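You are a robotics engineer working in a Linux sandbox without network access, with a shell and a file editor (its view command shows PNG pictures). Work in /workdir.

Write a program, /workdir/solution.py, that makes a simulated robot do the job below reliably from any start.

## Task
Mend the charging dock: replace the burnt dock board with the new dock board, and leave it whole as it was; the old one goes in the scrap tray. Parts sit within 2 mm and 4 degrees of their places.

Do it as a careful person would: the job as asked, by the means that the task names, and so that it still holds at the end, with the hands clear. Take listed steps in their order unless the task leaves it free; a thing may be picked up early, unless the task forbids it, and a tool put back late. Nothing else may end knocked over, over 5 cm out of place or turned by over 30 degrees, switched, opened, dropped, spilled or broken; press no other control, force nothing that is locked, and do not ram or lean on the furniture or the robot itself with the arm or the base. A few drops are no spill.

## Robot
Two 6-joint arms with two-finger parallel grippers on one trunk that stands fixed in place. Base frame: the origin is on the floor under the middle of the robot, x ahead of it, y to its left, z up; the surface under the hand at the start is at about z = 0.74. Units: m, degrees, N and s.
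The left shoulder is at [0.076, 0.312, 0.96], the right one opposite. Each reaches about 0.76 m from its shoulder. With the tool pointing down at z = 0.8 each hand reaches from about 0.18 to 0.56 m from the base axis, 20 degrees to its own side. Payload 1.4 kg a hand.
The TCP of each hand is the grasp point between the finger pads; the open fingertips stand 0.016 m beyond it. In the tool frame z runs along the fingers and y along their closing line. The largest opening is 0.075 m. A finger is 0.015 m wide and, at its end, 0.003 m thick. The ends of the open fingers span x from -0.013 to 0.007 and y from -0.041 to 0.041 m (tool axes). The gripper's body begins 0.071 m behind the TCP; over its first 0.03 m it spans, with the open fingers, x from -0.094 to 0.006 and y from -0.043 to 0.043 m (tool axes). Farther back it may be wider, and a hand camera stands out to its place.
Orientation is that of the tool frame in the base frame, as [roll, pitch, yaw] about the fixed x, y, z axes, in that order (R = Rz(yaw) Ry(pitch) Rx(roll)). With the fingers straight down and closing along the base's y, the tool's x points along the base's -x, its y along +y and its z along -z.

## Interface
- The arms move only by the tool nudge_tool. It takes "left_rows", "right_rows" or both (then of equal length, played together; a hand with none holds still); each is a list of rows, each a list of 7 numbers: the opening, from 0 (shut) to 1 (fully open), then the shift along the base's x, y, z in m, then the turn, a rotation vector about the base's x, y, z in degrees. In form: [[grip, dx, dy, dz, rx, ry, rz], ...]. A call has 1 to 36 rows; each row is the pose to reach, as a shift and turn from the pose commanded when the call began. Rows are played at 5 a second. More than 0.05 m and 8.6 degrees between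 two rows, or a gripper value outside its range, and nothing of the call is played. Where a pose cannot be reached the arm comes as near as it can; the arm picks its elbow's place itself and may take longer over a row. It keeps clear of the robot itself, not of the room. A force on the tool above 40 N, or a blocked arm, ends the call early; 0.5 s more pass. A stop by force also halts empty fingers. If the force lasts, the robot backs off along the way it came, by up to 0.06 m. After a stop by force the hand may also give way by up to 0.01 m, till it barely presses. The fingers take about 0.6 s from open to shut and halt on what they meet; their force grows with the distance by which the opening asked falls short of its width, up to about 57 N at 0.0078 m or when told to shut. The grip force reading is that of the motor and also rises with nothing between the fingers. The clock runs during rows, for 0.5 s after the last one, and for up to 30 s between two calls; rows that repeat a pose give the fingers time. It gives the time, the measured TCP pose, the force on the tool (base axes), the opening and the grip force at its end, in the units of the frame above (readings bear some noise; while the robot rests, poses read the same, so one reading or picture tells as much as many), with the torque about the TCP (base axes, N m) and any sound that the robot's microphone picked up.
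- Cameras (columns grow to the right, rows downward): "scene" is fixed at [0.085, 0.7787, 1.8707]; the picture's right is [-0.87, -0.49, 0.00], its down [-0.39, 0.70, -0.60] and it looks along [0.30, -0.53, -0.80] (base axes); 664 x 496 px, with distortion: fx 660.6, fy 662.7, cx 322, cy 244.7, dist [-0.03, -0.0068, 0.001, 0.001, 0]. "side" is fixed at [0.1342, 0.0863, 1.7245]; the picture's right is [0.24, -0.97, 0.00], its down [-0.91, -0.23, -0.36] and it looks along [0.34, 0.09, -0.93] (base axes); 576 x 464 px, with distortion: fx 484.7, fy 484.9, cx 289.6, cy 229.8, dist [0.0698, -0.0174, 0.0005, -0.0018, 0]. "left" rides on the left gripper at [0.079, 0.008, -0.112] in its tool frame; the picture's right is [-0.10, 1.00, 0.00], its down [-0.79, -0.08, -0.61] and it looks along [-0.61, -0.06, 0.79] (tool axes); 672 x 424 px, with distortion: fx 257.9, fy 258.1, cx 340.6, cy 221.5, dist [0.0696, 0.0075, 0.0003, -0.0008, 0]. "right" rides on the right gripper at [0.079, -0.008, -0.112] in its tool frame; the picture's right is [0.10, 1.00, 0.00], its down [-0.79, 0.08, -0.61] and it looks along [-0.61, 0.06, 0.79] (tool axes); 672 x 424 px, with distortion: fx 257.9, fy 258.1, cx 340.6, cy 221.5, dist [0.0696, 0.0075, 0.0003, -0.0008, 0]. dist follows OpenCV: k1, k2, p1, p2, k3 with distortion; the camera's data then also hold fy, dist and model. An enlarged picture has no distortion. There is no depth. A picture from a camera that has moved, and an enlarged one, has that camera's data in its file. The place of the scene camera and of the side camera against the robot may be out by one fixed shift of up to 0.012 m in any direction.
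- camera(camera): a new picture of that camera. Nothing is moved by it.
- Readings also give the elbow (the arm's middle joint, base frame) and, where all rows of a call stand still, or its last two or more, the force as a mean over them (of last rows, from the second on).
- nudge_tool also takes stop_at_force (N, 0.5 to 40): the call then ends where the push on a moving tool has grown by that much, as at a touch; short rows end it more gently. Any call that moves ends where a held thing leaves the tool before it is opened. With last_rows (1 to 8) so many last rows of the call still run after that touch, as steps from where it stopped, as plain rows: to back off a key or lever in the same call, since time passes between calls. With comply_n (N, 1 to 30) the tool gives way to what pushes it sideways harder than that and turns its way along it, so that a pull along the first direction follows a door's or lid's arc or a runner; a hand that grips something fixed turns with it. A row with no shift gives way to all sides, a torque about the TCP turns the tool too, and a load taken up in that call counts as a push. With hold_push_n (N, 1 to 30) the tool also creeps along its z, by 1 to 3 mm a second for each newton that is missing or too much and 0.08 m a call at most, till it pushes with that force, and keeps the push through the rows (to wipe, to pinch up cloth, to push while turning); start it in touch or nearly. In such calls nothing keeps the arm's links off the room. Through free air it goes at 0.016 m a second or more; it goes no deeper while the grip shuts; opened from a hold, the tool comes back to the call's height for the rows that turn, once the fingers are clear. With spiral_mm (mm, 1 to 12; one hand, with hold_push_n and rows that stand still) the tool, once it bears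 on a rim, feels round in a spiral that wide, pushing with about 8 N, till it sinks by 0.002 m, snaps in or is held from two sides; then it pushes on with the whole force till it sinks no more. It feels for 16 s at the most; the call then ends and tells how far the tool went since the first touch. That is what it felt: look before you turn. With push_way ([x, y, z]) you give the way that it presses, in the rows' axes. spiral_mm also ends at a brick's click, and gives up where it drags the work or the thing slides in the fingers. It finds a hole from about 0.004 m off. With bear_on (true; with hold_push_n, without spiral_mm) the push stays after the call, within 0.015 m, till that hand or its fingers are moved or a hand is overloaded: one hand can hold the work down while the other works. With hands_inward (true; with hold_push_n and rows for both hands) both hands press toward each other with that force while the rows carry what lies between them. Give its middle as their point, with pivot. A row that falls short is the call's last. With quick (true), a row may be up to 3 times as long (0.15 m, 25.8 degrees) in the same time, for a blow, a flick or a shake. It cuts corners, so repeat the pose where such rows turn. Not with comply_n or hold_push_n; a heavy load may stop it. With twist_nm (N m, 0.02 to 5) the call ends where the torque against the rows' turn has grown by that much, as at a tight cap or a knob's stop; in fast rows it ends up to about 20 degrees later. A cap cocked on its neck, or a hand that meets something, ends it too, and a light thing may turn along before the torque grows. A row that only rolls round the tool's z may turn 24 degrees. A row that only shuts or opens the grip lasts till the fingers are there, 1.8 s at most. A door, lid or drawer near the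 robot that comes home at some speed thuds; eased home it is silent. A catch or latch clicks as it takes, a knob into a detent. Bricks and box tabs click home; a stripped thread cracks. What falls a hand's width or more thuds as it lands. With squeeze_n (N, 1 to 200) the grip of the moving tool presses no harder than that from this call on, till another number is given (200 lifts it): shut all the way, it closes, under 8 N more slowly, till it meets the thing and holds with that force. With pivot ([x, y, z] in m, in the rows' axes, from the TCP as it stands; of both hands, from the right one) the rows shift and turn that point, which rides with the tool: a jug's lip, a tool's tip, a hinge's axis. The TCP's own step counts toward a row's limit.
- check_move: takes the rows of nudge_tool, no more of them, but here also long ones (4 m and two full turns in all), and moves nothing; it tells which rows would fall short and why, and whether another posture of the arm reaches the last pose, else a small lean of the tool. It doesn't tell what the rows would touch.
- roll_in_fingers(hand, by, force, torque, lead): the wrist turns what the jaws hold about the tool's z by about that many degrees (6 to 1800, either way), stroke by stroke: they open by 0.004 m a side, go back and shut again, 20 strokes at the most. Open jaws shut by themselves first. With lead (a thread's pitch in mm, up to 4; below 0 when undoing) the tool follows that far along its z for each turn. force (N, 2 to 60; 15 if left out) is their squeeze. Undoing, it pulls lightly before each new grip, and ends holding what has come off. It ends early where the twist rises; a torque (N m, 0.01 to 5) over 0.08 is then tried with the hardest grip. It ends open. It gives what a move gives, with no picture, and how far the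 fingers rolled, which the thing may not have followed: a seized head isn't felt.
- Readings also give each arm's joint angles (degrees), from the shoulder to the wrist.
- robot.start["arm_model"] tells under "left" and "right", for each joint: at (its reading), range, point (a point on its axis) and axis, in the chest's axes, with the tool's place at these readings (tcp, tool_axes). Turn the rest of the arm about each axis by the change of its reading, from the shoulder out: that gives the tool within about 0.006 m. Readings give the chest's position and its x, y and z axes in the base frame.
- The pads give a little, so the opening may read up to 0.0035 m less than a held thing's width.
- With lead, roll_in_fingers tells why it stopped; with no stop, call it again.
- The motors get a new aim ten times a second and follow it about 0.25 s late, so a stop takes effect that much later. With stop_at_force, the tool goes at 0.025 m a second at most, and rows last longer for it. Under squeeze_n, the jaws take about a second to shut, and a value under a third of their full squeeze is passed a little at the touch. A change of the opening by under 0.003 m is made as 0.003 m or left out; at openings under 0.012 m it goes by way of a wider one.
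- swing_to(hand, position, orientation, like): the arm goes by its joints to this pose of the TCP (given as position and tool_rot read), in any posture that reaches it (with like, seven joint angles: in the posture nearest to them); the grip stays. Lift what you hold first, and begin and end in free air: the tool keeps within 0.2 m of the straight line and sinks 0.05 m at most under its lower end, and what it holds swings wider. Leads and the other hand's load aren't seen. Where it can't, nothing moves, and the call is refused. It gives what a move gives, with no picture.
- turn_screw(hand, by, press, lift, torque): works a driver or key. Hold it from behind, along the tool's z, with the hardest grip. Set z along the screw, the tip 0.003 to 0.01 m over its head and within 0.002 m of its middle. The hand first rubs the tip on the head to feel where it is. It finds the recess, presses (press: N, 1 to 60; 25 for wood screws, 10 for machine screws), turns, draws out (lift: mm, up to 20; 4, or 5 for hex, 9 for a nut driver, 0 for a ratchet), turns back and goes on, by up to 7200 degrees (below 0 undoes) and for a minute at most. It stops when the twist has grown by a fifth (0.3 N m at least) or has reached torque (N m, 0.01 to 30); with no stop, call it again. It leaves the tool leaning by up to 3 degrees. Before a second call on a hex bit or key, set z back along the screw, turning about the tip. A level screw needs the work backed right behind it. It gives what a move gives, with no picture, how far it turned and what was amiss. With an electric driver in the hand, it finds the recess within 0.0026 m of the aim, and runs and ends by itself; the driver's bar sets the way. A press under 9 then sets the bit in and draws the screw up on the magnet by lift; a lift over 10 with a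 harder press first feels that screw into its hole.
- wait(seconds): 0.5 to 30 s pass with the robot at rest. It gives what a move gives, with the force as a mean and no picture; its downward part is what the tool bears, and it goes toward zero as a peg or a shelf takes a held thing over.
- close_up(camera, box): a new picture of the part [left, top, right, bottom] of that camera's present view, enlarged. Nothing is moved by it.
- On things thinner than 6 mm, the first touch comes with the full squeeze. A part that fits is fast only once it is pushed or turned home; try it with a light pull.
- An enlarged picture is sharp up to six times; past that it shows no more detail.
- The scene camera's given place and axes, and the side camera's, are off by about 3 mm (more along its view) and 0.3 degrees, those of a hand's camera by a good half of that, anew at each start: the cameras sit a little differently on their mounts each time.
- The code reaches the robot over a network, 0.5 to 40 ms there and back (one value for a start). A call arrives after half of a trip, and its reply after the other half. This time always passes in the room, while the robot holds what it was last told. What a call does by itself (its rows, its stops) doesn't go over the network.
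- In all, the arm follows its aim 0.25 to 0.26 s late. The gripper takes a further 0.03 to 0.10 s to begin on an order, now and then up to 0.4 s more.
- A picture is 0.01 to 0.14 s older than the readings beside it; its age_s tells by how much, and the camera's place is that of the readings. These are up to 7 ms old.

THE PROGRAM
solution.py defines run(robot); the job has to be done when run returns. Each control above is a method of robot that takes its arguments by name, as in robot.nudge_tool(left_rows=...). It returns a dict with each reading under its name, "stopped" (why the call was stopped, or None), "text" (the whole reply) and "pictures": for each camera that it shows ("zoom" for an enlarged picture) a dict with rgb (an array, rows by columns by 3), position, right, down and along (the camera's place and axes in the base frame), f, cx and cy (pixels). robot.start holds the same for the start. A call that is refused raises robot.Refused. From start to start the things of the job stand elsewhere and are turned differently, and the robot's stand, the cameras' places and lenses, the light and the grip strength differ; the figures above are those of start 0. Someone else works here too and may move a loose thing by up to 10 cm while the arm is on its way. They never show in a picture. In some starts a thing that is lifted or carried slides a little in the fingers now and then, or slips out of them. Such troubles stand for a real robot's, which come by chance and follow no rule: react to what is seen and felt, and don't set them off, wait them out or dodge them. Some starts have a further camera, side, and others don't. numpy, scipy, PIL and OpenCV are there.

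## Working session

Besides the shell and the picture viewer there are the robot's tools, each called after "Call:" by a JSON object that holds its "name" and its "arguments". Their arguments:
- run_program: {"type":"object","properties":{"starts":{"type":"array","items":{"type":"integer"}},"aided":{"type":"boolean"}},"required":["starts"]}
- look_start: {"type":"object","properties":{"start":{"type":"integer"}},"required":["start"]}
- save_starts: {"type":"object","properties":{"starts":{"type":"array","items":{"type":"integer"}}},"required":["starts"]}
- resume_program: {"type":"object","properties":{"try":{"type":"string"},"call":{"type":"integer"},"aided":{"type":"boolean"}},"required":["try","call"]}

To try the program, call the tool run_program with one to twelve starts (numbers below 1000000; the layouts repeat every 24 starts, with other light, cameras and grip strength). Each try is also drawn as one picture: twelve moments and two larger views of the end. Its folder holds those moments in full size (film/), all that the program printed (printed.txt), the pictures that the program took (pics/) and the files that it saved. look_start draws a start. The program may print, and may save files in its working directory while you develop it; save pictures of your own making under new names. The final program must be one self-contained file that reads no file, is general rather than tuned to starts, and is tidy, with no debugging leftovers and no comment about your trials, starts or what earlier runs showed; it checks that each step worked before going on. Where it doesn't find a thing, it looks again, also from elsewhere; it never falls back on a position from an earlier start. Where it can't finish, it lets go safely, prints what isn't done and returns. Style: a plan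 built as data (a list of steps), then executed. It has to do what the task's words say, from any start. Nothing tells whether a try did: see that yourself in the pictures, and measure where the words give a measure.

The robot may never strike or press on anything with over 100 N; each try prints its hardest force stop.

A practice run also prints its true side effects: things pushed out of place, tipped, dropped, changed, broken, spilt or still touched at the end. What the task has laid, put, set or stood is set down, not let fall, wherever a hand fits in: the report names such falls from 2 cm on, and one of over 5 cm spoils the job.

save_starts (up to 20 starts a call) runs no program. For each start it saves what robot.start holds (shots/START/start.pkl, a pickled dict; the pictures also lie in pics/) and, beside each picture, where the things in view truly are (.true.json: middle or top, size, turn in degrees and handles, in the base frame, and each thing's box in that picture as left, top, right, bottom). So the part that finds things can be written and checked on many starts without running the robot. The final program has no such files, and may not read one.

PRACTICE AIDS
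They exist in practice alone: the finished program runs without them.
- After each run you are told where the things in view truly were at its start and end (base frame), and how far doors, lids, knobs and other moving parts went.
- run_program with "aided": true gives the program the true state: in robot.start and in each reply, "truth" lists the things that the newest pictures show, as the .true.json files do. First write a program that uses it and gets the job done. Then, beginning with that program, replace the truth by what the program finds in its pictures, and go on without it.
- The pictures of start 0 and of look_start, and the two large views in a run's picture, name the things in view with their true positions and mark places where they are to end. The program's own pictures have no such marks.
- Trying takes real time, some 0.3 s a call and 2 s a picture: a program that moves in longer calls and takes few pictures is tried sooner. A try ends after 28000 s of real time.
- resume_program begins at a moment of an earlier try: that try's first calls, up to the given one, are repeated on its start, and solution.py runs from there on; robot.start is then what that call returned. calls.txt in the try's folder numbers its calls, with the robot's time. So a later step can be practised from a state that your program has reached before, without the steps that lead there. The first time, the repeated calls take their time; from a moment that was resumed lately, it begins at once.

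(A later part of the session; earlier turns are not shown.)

View /workdir/v/m.png

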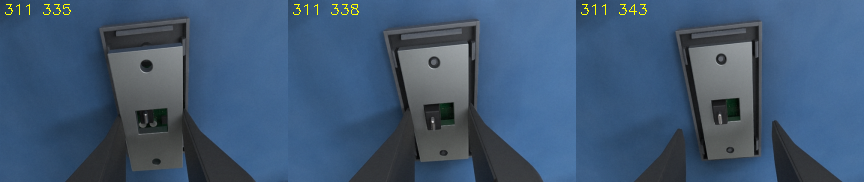

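Call:
{"name": "run_program", "arguments": {"starts": [48003,48005,48006,48009,48012,48014,48017,48020,48021,48022]}}

```text
start 48003: the program ran to its end; ended at 537 s after 450 calls; force stops 0; side effects: none; picture: runs/039_start48003/film.png
truly, at the start (base frame, m): dock base middle [0.507, 0.104, 0.75], turned -67.0 degrees; new dock board middle [0.698, 0.304, 0.76], turned -25.0 degrees; dock cover middle [0.507, 0.104, 0.781], turned -67.0 degrees; burnt dock board middle [0.507, 0.104, 0.759], turned -67.0 degrees; dock scrap top [0.656, 0.066, 0.744], turned 130.0 degrees; rubber stamp middle [0.425, 0.1, 0.779], turned -86.0 degrees; board rest middle [0.657, 0.278, 0.747], turned -109.0 degrees; scrap tray middle [0.656, 0.066, 0.754], turned 130.0 degrees
truly, at the end (base frame, m): dock base middle [0.508, 0.12, 0.75], turned -66.0 degrees; new dock board middle [0.508, 0.12, 0.759], turned -66.0 degrees; steel weight middle [0.508, 0.121, 0.755], turned -66.0 degrees; dock cover middle [0.508, 0.12, 0.781], turned -66.0 degrees; burnt dock board middle [0.664, 0.065, 0.758], turned -4.0 degrees; dock scrap top [0.656, 0.066, 0.744], turned 130.0 degrees; rubber stamp middle [0.425, 0.1, 0.779], turned -86.0 degrees
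The dock is mended, and the burnt board lies in the scrap tray.

start 48005: the program ran to its end; ended at 530 s after 424 calls; force stops 0; side effects: none; picture: runs/039_start48005/film.png
truly, at the start (base frame, m): dock base middle [0.568, 0.129, 0.75], turned -114.0 degrees; new dock board middle [0.52, 0.42, 0.758], turned -95.0 degrees; dock cover middle [0.568, 0.129, 0.781], turned -114.0 degrees; burnt dock board middle [0.568, 0.129, 0.759], turned -114.0 degrees; dock scrap top [0.525, -0.17, 0.744], turned -93.0 degrees; rubber stamp middle [0.325, 0.1, 0.779], turned -86.0 degrees; scrap tray middle [0.525, -0.17, 0.754], turned -93.0 degrees; board rest middle [0.546, 0.348, 0.747], turned -111.0 degrees
truly, at the end (base frame, m): dock base middle [0.569, 0.139, 0.75], turned -114.0 degrees; new dock board middle [0.569, 0.139, 0.759], turned -114.0 degrees; steel weight middle [0.569, 0.139, 0.755], turned -114.0 degrees; dock cover middle [0.569, 0.139, 0.781], turned -114.0 degrees; burnt dock board middle [0.524, -0.169, 0.758], turned -48.0 degrees; dock scrap top [0.525, -0.17, 0.744], turned -93.0 degrees; rubber stamp middle [0.325, 0.1, 0.779], turned -86.0 degrees; board rest middle [0.546, 0.348, 0.747], turned -111.0 degrees; scrap tray middle [0.525, -0.17, 0.754], turned -93.0 degrees
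The dock is mended, and the burnt board lies in the scrap tray.

start 48006: the program ran to its end; ended at 514 s after 405 calls; force stops 0; side effects: none; picture: runs/039_start48006/film.png
truly, at the start (base frame, m): dock base middle [0.518, 0.109, 0.75], turned -119.0 degrees; new dock board middle [0.634, 0.346, 0.754], turned 30.0 degrees; dock cover middle [0.518, 0.109, 0.781], turned -119.0 degrees; burnt dock board middle [0.518, 0.109, 0.759], turned -119.0 degrees; dock scrap top [0.575, -0.17, 0.744], turned -93.0 degrees; rubber stamp middle [0.375, 0.1, 0.779], turned -86.0 degrees; scrap tray middle [0.575, -0.17, 0.754], turned -93.0 degrees; board rest middle [0.555, 0.32, 0.747], turned -86.0 degrees
truly, at the end (base frame, m): dock base middle [0.524, 0.117, 0.75], turned -118.0 degrees; new dock board middle [0.524, 0.117, 0.759], turned -118.0 degrees; steel weight middle [0.524, 0.117, 0.755], turned -118.0 degrees; dock cover middle [0.524, 0.117, 0.781], turned -118.0 degrees; burnt dock board middle [0.579, -0.169, 0.758], turned -108.0 degrees; dock scrap top [0.575, -0.17, 0.744], turned -93.0 degrees; rubber stamp middle [0.375, 0.1, 0.779], turned -86.0 degrees; board rest middle [0.555, 0.32, 0.747], turned -86.0 degrees; scrap tray middle [0.575, -0.17, 0.754], turned -93.0 degrees
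The dock is mended, and the burnt board lies in the scrap tray.

start 48009: the program ran to its end; ended at 510 s after 410 calls; force stops 0; side effects: none; picture: runs/039_start48009/film.png
truly, at the start (base frame, m): dock base middle [0.567, 0.19, 0.75], turned -80.0 degrees; new dock board middle [0.502, 0.389, 0.759], turned 150.0 degrees; dock cover middle [0.567, 0.19, 0.781], turned -80.0 degrees; burnt dock board middle [0.567, 0.19, 0.759], turned -80.0 degrees; dock scrap top [0.525, -0.12, 0.744], turned -93.0 degrees; rubber stamp middle [0.325, 0.15, 0.779], turned -86.0 degrees; board rest middle [0.491, 0.337, 0.747], turned -114.0 degrees; scrap tray middle [0.525, -0.12, 0.754], turned -93.0 degrees
truly, at the end (base frame, m): dock base middle [0.59, 0.186, 0.75], turned -79.0 degrees; new dock board middle [0.59, 0.186, 0.759], turned -79.0 degrees; dock cover middle [0.59, 0.186, 0.781], turned -79.0 degrees; burnt dock board middle [0.526, -0.117, 0.758], turned -63.0 degrees; dock scrap top [0.525, -0.12, 0.744], turned -93.0 degrees; rubber stamp middle [0.325, 0.15, 0.779], turned -86.0 degrees; board rest middle [0.491, 0.336, 0.747], turned -114.0 degrees; scrap tray middle [0.525, -0.12, 0.754], turned -93.0 degrees
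The dock is mended, and the burnt board lies in the scrap tray.

start 48012: the program ran to its end; ended at 486 s after 409 calls; force stops 0; side effects: none; picture: runs/039_start48012/film.png
truly, at the start (base frame, m): dock base middle [0.44, -0.001, 0.75], turned -72.0 degrees; new dock board middle [0.597, 0.339, 0.758], turned 130.0 degrees; dock cover middle [0.44, -0.001, 0.781], turned -72.0 degrees; burnt dock board middle [0.44, -0.001, 0.759], turned -72.0 degrees; dock scrap top [0.525, -0.22, 0.744], turned -93.0 degrees; rubber stamp middle [0.325, 0.05, 0.779], turned -86.0 degrees; scrap tray middle [0.525, -0.22, 0.754], turned -93.0 degrees; leaflet middle [0.726, -0.083, 0.873], turned -91.0 degrees; board rest middle [0.53, 0.315, 0.747], turned -101.0 degrees
truly, at the end (base frame, m): dock base middle [0.439, 0.001, 0.75], turned -74.0 degrees; new dock board middle [0.439, 0.001, 0.759], turned -74.0 degrees; dock cover middle [0.439, 0.001, 0.781], turned -74.0 degrees; burnt dock board middle [0.535, -0.22, 0.758], turned -78.0 degrees; dock scrap top [0.525, -0.22, 0.744], turned -93.0 degrees; rubber stamp middle [0.325, 0.05, 0.779], turned -86.0 degrees; scrap tray middle [0.525, -0.22, 0.754], turned -93.0 degrees; board rest middle [0.53, 0.315, 0.747], turned -101.0 degrees
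The dock is mended, and the burnt board lies in the scrap tray.

start 48014: the program ran to its end; ended at 636 s after 500 calls; force stops 0; side effects: none; picture: runs/039_start48014/film.png
truly, at the start (base frame, m): dock base middle [0.489, -0.047, 0.75], turned -91.0 degrees; new dock board middle [0.557, 0.166, 0.754], turned 66.0 degrees; dock cover middle [0.489, -0.047, 0.781], turned -91.0 degrees; burnt dock board middle [0.489, -0.047, 0.759], turned -91.0 degrees; dock scrap top [0.525, -0.22, 0.744], turned -93.0 degrees; rubber stamp middle [0.325, 0.05, 0.779], turned -86.0 degrees; scrap tray middle [0.525, -0.22, 0.754], turned -93.0 degrees; board rest middle [0.505, 0.27, 0.747], turned -86.0 degrees
truly, at the end (base frame, m): dock base middle [0.496, -0.05, 0.75], turned -93.0 degrees; new dock board middle [0.496, -0.05, 0.759], turned -93.0 degrees; steel weight middle [0.496, -0.05, 0.755], turned -92.0 degrees; dock cover middle [0.496, -0.05, 0.781], turned -93.0 degrees; burnt dock board middle [0.521, -0.221, 0.758], turned -138.0 degrees; dock scrap top [0.525, -0.22, 0.744], turned -93.0 degrees; board rest middle [0.505, 0.27, 0.747], turned -86.0 degrees; rubber stamp middle [0.325, 0.05, 0.779], turned -86.0 degrees; scrap tray middle [0.525, -0.22, 0.754], turned -93.0 degrees
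While trying to seat the weight: a move was stopped (stopped in row 3 (left hand): the held thing left the tool; the commanded pose is now the measured one)
While trying to seat the weight: a move was stopped (stopped in row 8 (left hand): the held thing left the tool; the commanded pose is now the measured one)
While trying to seat the weight: a move was stopped (stopped in row 9 (left hand): the held thing left the tool; the commanded pose is now the measured one)
While trying to seat the cover: a move was stopped (stopped in row 11 (right hand): the held thing left the tool; the commanded pose is now the measured one)
While trying to seat the cover: a move was stopped (stopped in row 7 (right hand): the held thing left the tool; the commanded pose is now the measured one)
The dock is mended, and the burnt board lies in the scrap tray.

start 48017: the program ran to its end; ended at 439 s after 362 calls; force stops 0; side effects: none; picture: runs/039_start48017/film.png
truly, at the start (base frame, m): dock base middle [0.424, 0.064, 0.75], turned -100.0 degrees; new dock board middle [0.345, 0.33, 0.758], turned 59.0 degrees; dock cover middle [0.424, 0.064, 0.781], turned -100.0 degrees; burnt dock board middle [0.424, 0.064, 0.759], turned -100.0 degrees; dock scrap top [0.525, -0.17, 0.744], turned -93.0 degrees; rubber stamp middle [0.325, 0.1, 0.779], turned -86.0 degrees; board rest middle [0.382, 0.291, 0.747], turned -124.0 degrees; scrap tray middle [0.525, -0.17, 0.754], turned -93.0 degrees
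truly, at the end (base frame, m): dock base middle [0.416, 0.046, 0.75], turned -101.0 degrees; new dock board middle [0.416, 0.045, 0.759], turned -100.0 degrees; steel weight middle [0.416, 0.046, 0.755], turned -101.0 degrees; dock cover middle [0.416, 0.046, 0.781], turned -101.0 degrees; burnt dock board middle [0.523, -0.17, 0.758], turned -154.0 degrees; dock scrap top [0.525, -0.17, 0.744], turned -93.0 degrees; board rest middle [0.382, 0.291, 0.747], turned -124.0 degrees; rubber stamp middle [0.325, 0.1, 0.779], turned -86.0 degrees; scrap tray middle [0.525, -0.17, 0.754], turned -93.0 degrees
The dock is mended, and the burnt board lies in the scrap tray.

start 48020: the program ran to its end; ended at 459 s after 390 calls; force stops 0; side effects: none; picture: runs/039_start48020/film.png
truly, at the start (base frame, m): dock base middle [0.443, 0.237, 0.75], turned -114.0 degrees; new dock board middle [0.496, 0.068, 0.754], turned -20.0 degrees; dock cover middle [0.443, 0.237, 0.781], turned -114.0 degrees; burnt dock board middle [0.443, 0.237, 0.759], turned -114.0 degrees; dock scrap top [0.525, -0.12, 0.744], turned -93.0 degrees; rubber stamp middle [0.325, 0.15, 0.779], turned -86.0 degrees; scrap tray middle [0.525, -0.12, 0.754], turned -93.0 degrees; board rest middle [0.505, 0.37, 0.747], turned -86.0 degrees
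truly, at the end (base frame, m): dock base middle [0.446, 0.233, 0.75], turned -116.0 degrees; new dock board middle [0.446, 0.232, 0.759], turned -116.0 degrees; dock cover middle [0.446, 0.233, 0.781], turned -116.0 degrees; burnt dock board middle [0.526, -0.121, 0.758], turned -63.0 degrees; dock scrap top [0.525, -0.12, 0.744], turned -93.0 degrees; rubber stamp middle [0.325, 0.15, 0.779], turned -86.0 degrees; board rest middle [0.505, 0.37, 0.747], turned -86.0 degrees; scrap tray middle [0.525, -0.12, 0.754], turned -93.0 degrees
The dock is mended, and the burnt board lies in the scrap tray.

start 48021: the program ran to its end; ended at 503 s after 431 calls; force stops 0; side effects: none; picture: runs/039_start48021/film.png
truly, at the start (base frame, m): dock base middle [0.493, -0.085, 0.75], turned -74.0 degrees; new dock board middle [0.488, 0.132, 0.754], turned 85.0 degrees; dock cover middle [0.493, -0.085, 0.781], turned -74.0 degrees; burnt dock board middle [0.493, -0.085, 0.759], turned -74.0 degrees; dock scrap top [0.575, -0.32, 0.744], turned -93.0 degrees; rubber stamp middle [0.375, -0.05, 0.779], turned -86.0 degrees; board rest middle [0.555, 0.17, 0.747], turned -86.0 degrees; scrap tray middle [0.575, -0.32, 0.754], turned -93.0 degrees
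truly, at the end (base frame, m): dock base middle [0.495, -0.085, 0.75], turned -77.0 degrees; new dock board middle [0.495, -0.086, 0.759], turned -77.0 degrees; steel weight middle [0.495, -0.086, 0.755], turned -77.0 degrees; dock cover middle [0.495, -0.085, 0.781], turned -77.0 degrees; burnt dock board middle [0.577, -0.32, 0.758], turned -78.0 degrees; dock scrap top [0.575, -0.32, 0.744], turned -93.0 degrees; rubber stamp middle [0.375, -0.05, 0.779], turned -86.0 degrees; scrap tray middle [0.575, -0.32, 0.754], turned -93.0 degrees; board rest middle [0.555, 0.17, 0.747], turned -86.0 degrees
While trying to seat the cover: the cover is not seen where it should be
The dock is mended, and the burnt board lies in the scrap tray.

start 48022: the program ran to its end; ended at 476 s after 396 calls; force stops 0; side effects: none; picture: runs/039_start48022/film.png
truly, at the start (base frame, m): dock base middle [0.481, 0.092, 0.75], turned -132.0 degrees; new dock board middle [0.574, -0.036, 0.754], turned -157.0 degrees; dock cover middle [0.481, 0.092, 0.781], turned -132.0 degrees; burnt dock board middle [0.481, 0.092, 0.759], turned -132.0 degrees; dock scrap top [0.575, -0.22, 0.744], turned -93.0 degrees; rubber stamp middle [0.375, 0.05, 0.779], turned -86.0 degrees; scrap tray middle [0.575, -0.22, 0.754], turned -93.0 degrees; board rest middle [0.555, 0.27, 0.747], turned -86.0 degrees
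truly, at the end (base frame, m): dock base middle [0.484, 0.098, 0.75], turned -131.0 degrees; new dock board middle [0.484, 0.098, 0.759], turned -131.0 degrees; steel weight middle [0.484, 0.098, 0.755], turned -131.0 degrees; dock cover middle [0.484, 0.098, 0.781], turned -131.0 degrees; burnt dock board middle [0.58, -0.215, 0.758], turned -123.0 degrees; dock scrap top [0.575, -0.22, 0.744], turned -93.0 degrees; rubber stamp middle [0.375, 0.05, 0.779], turned -86.0 degrees; board rest middle [0.555, 0.27, 0.747], turned -86.0 degrees; scrap tray middle [0.575, -0.22, 0.754], turned -93.0 degrees
The dock is mended, and the burnt board lies in the scrap tray.
```

```bash
cd /workdir && python3 - <<'E'
import cv2,numpy as np,glob,re
def tile(f,t):
    im=cv2.resize(cv2.imread(f),(250,158),interpolation=cv2.INTER_AREA); cv2.putText(im,t,(3,14),0,.5,(0,255,255),1); return im
rows=[]
for s in (48009,48012,48020):
    fs=sorted(glob.glob(f'runs/039_start{s}/pics/*_zoom.png'))
    rows.append([tile(fs[i],f'{s} '+fs[i].split('/')[-1][:3]) for i in range(-28,-22)])
d='039_start48014'
calls=[l.split() for l in open(f'runs/{d}/calls.txt')]
fs=[f for f in sorted(glob.glob(f'runs/{d}/pics/*.png')) if not f.split('/')[-1].startswith('000')]
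pc=[i for i,c in enumerate(calls) if c[3] in ('camera','close_up')]
z=[(i,f) for i,f in zip(pc,fs) if 'zoom' in f]
for w in [i for i,c in enumerate(calls) if c[3]=='wait']:
    sel=[x for x in z if x[0]<w][-1:]+[x for x in z if x[0]>w][:5]
    rows.append([tile(f,f'48014 c{i+1}'+(' before' if i<w else '')) for i,f in sel])
cv2.imwrite('v/m.png',np.vstack([np.hstack(r) for r in rows]))
E
md5sum solution.py; grep -h "left the tool" runs/034_*/printed.txt runs/037_*/printed.txt runs/039_*/printed.txt | cut -c1-45 | sort | uniq -c
```

```text
7ec0a0cbeeeb03df43fe968e6b4de9f4  solution.py
      2 While trying to seat the cover: a move was st
      6 While trying to seat the weight: a move was s
      1 While trying to set the cover aside: a move w
      1 While trying to set the weight aside: a move 
```

View /workdir/v/m.png

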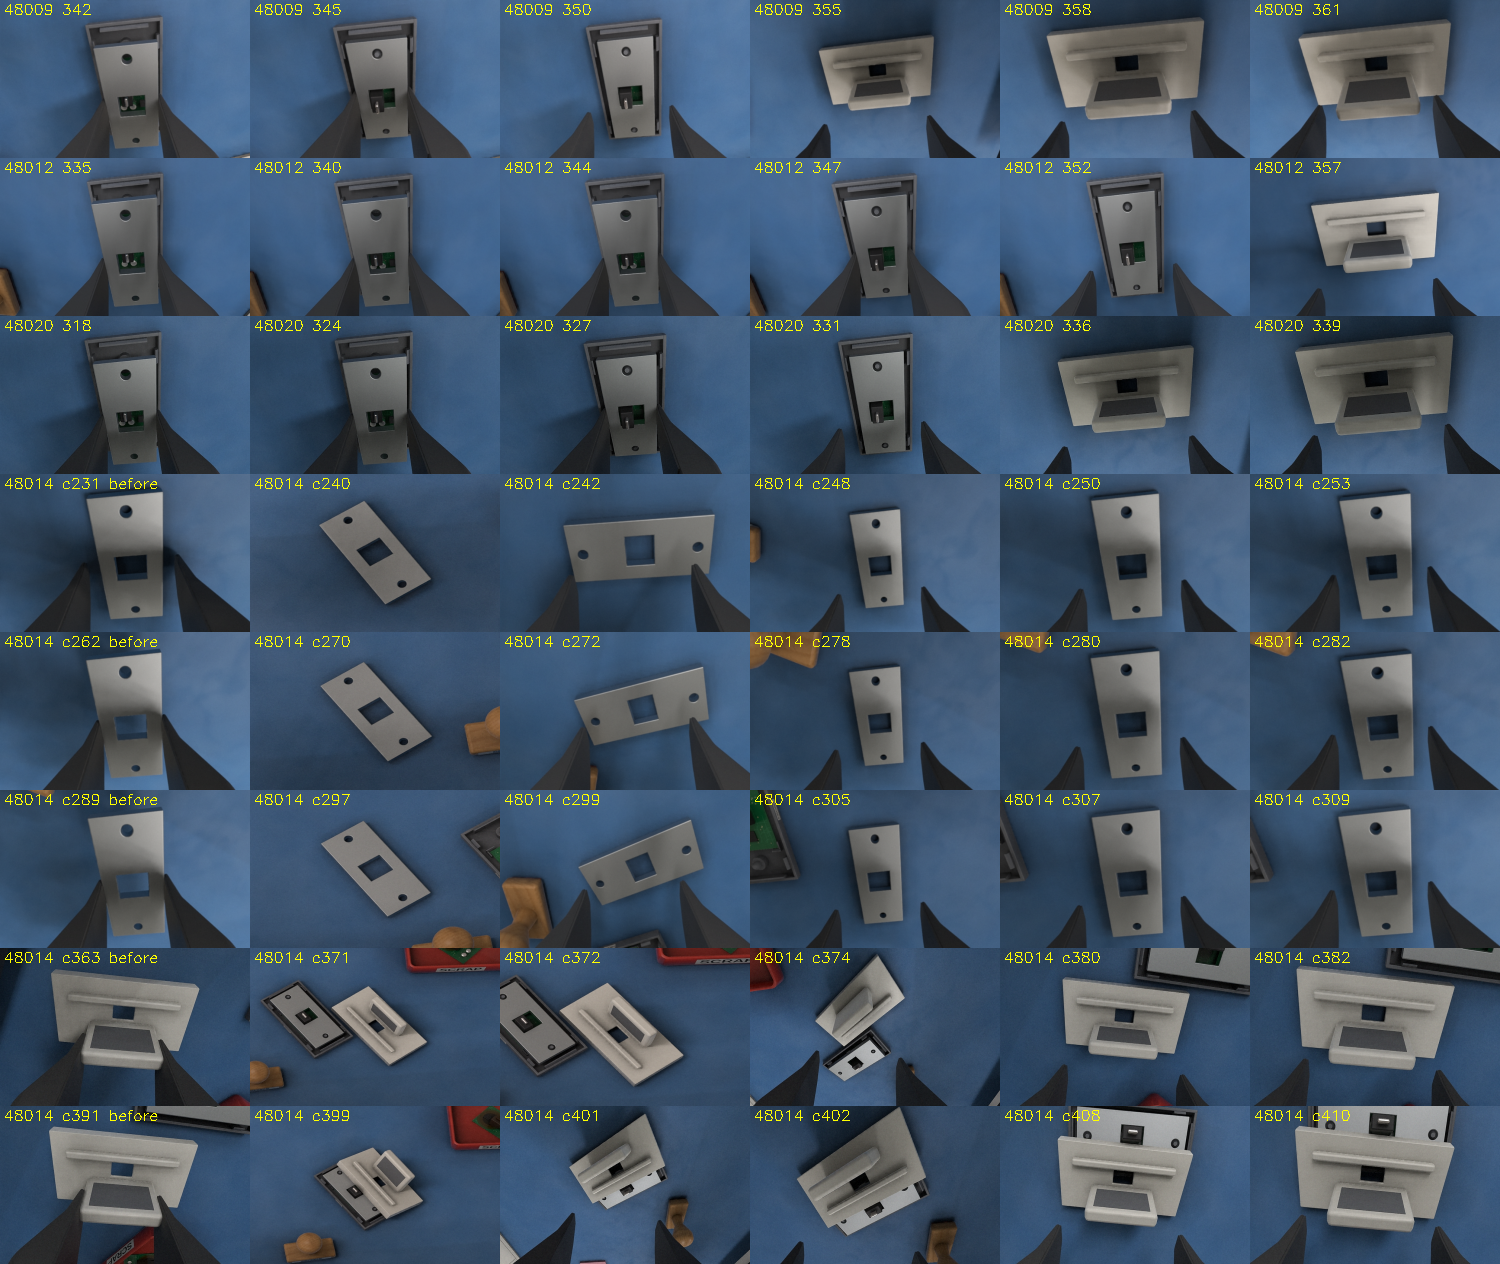

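```bash
cd /workdir && md5sum solution.py /tmp/solution_034.py && python3 -m py_compile solution.py && echo compiled && wc -l solution.py && grep -nE "open\(|pickle|np\.load|imread|imwrite|\"truth\"|'truth'" solution.py || true
```

```text
7ec0a0cbeeeb03df43fe968e6b4de9f4  solution.py
7ec0a0cbeeeb03df43fe968e6b4de9f4  /tmp/solution_034.py
compiled
2151 solution.py
```

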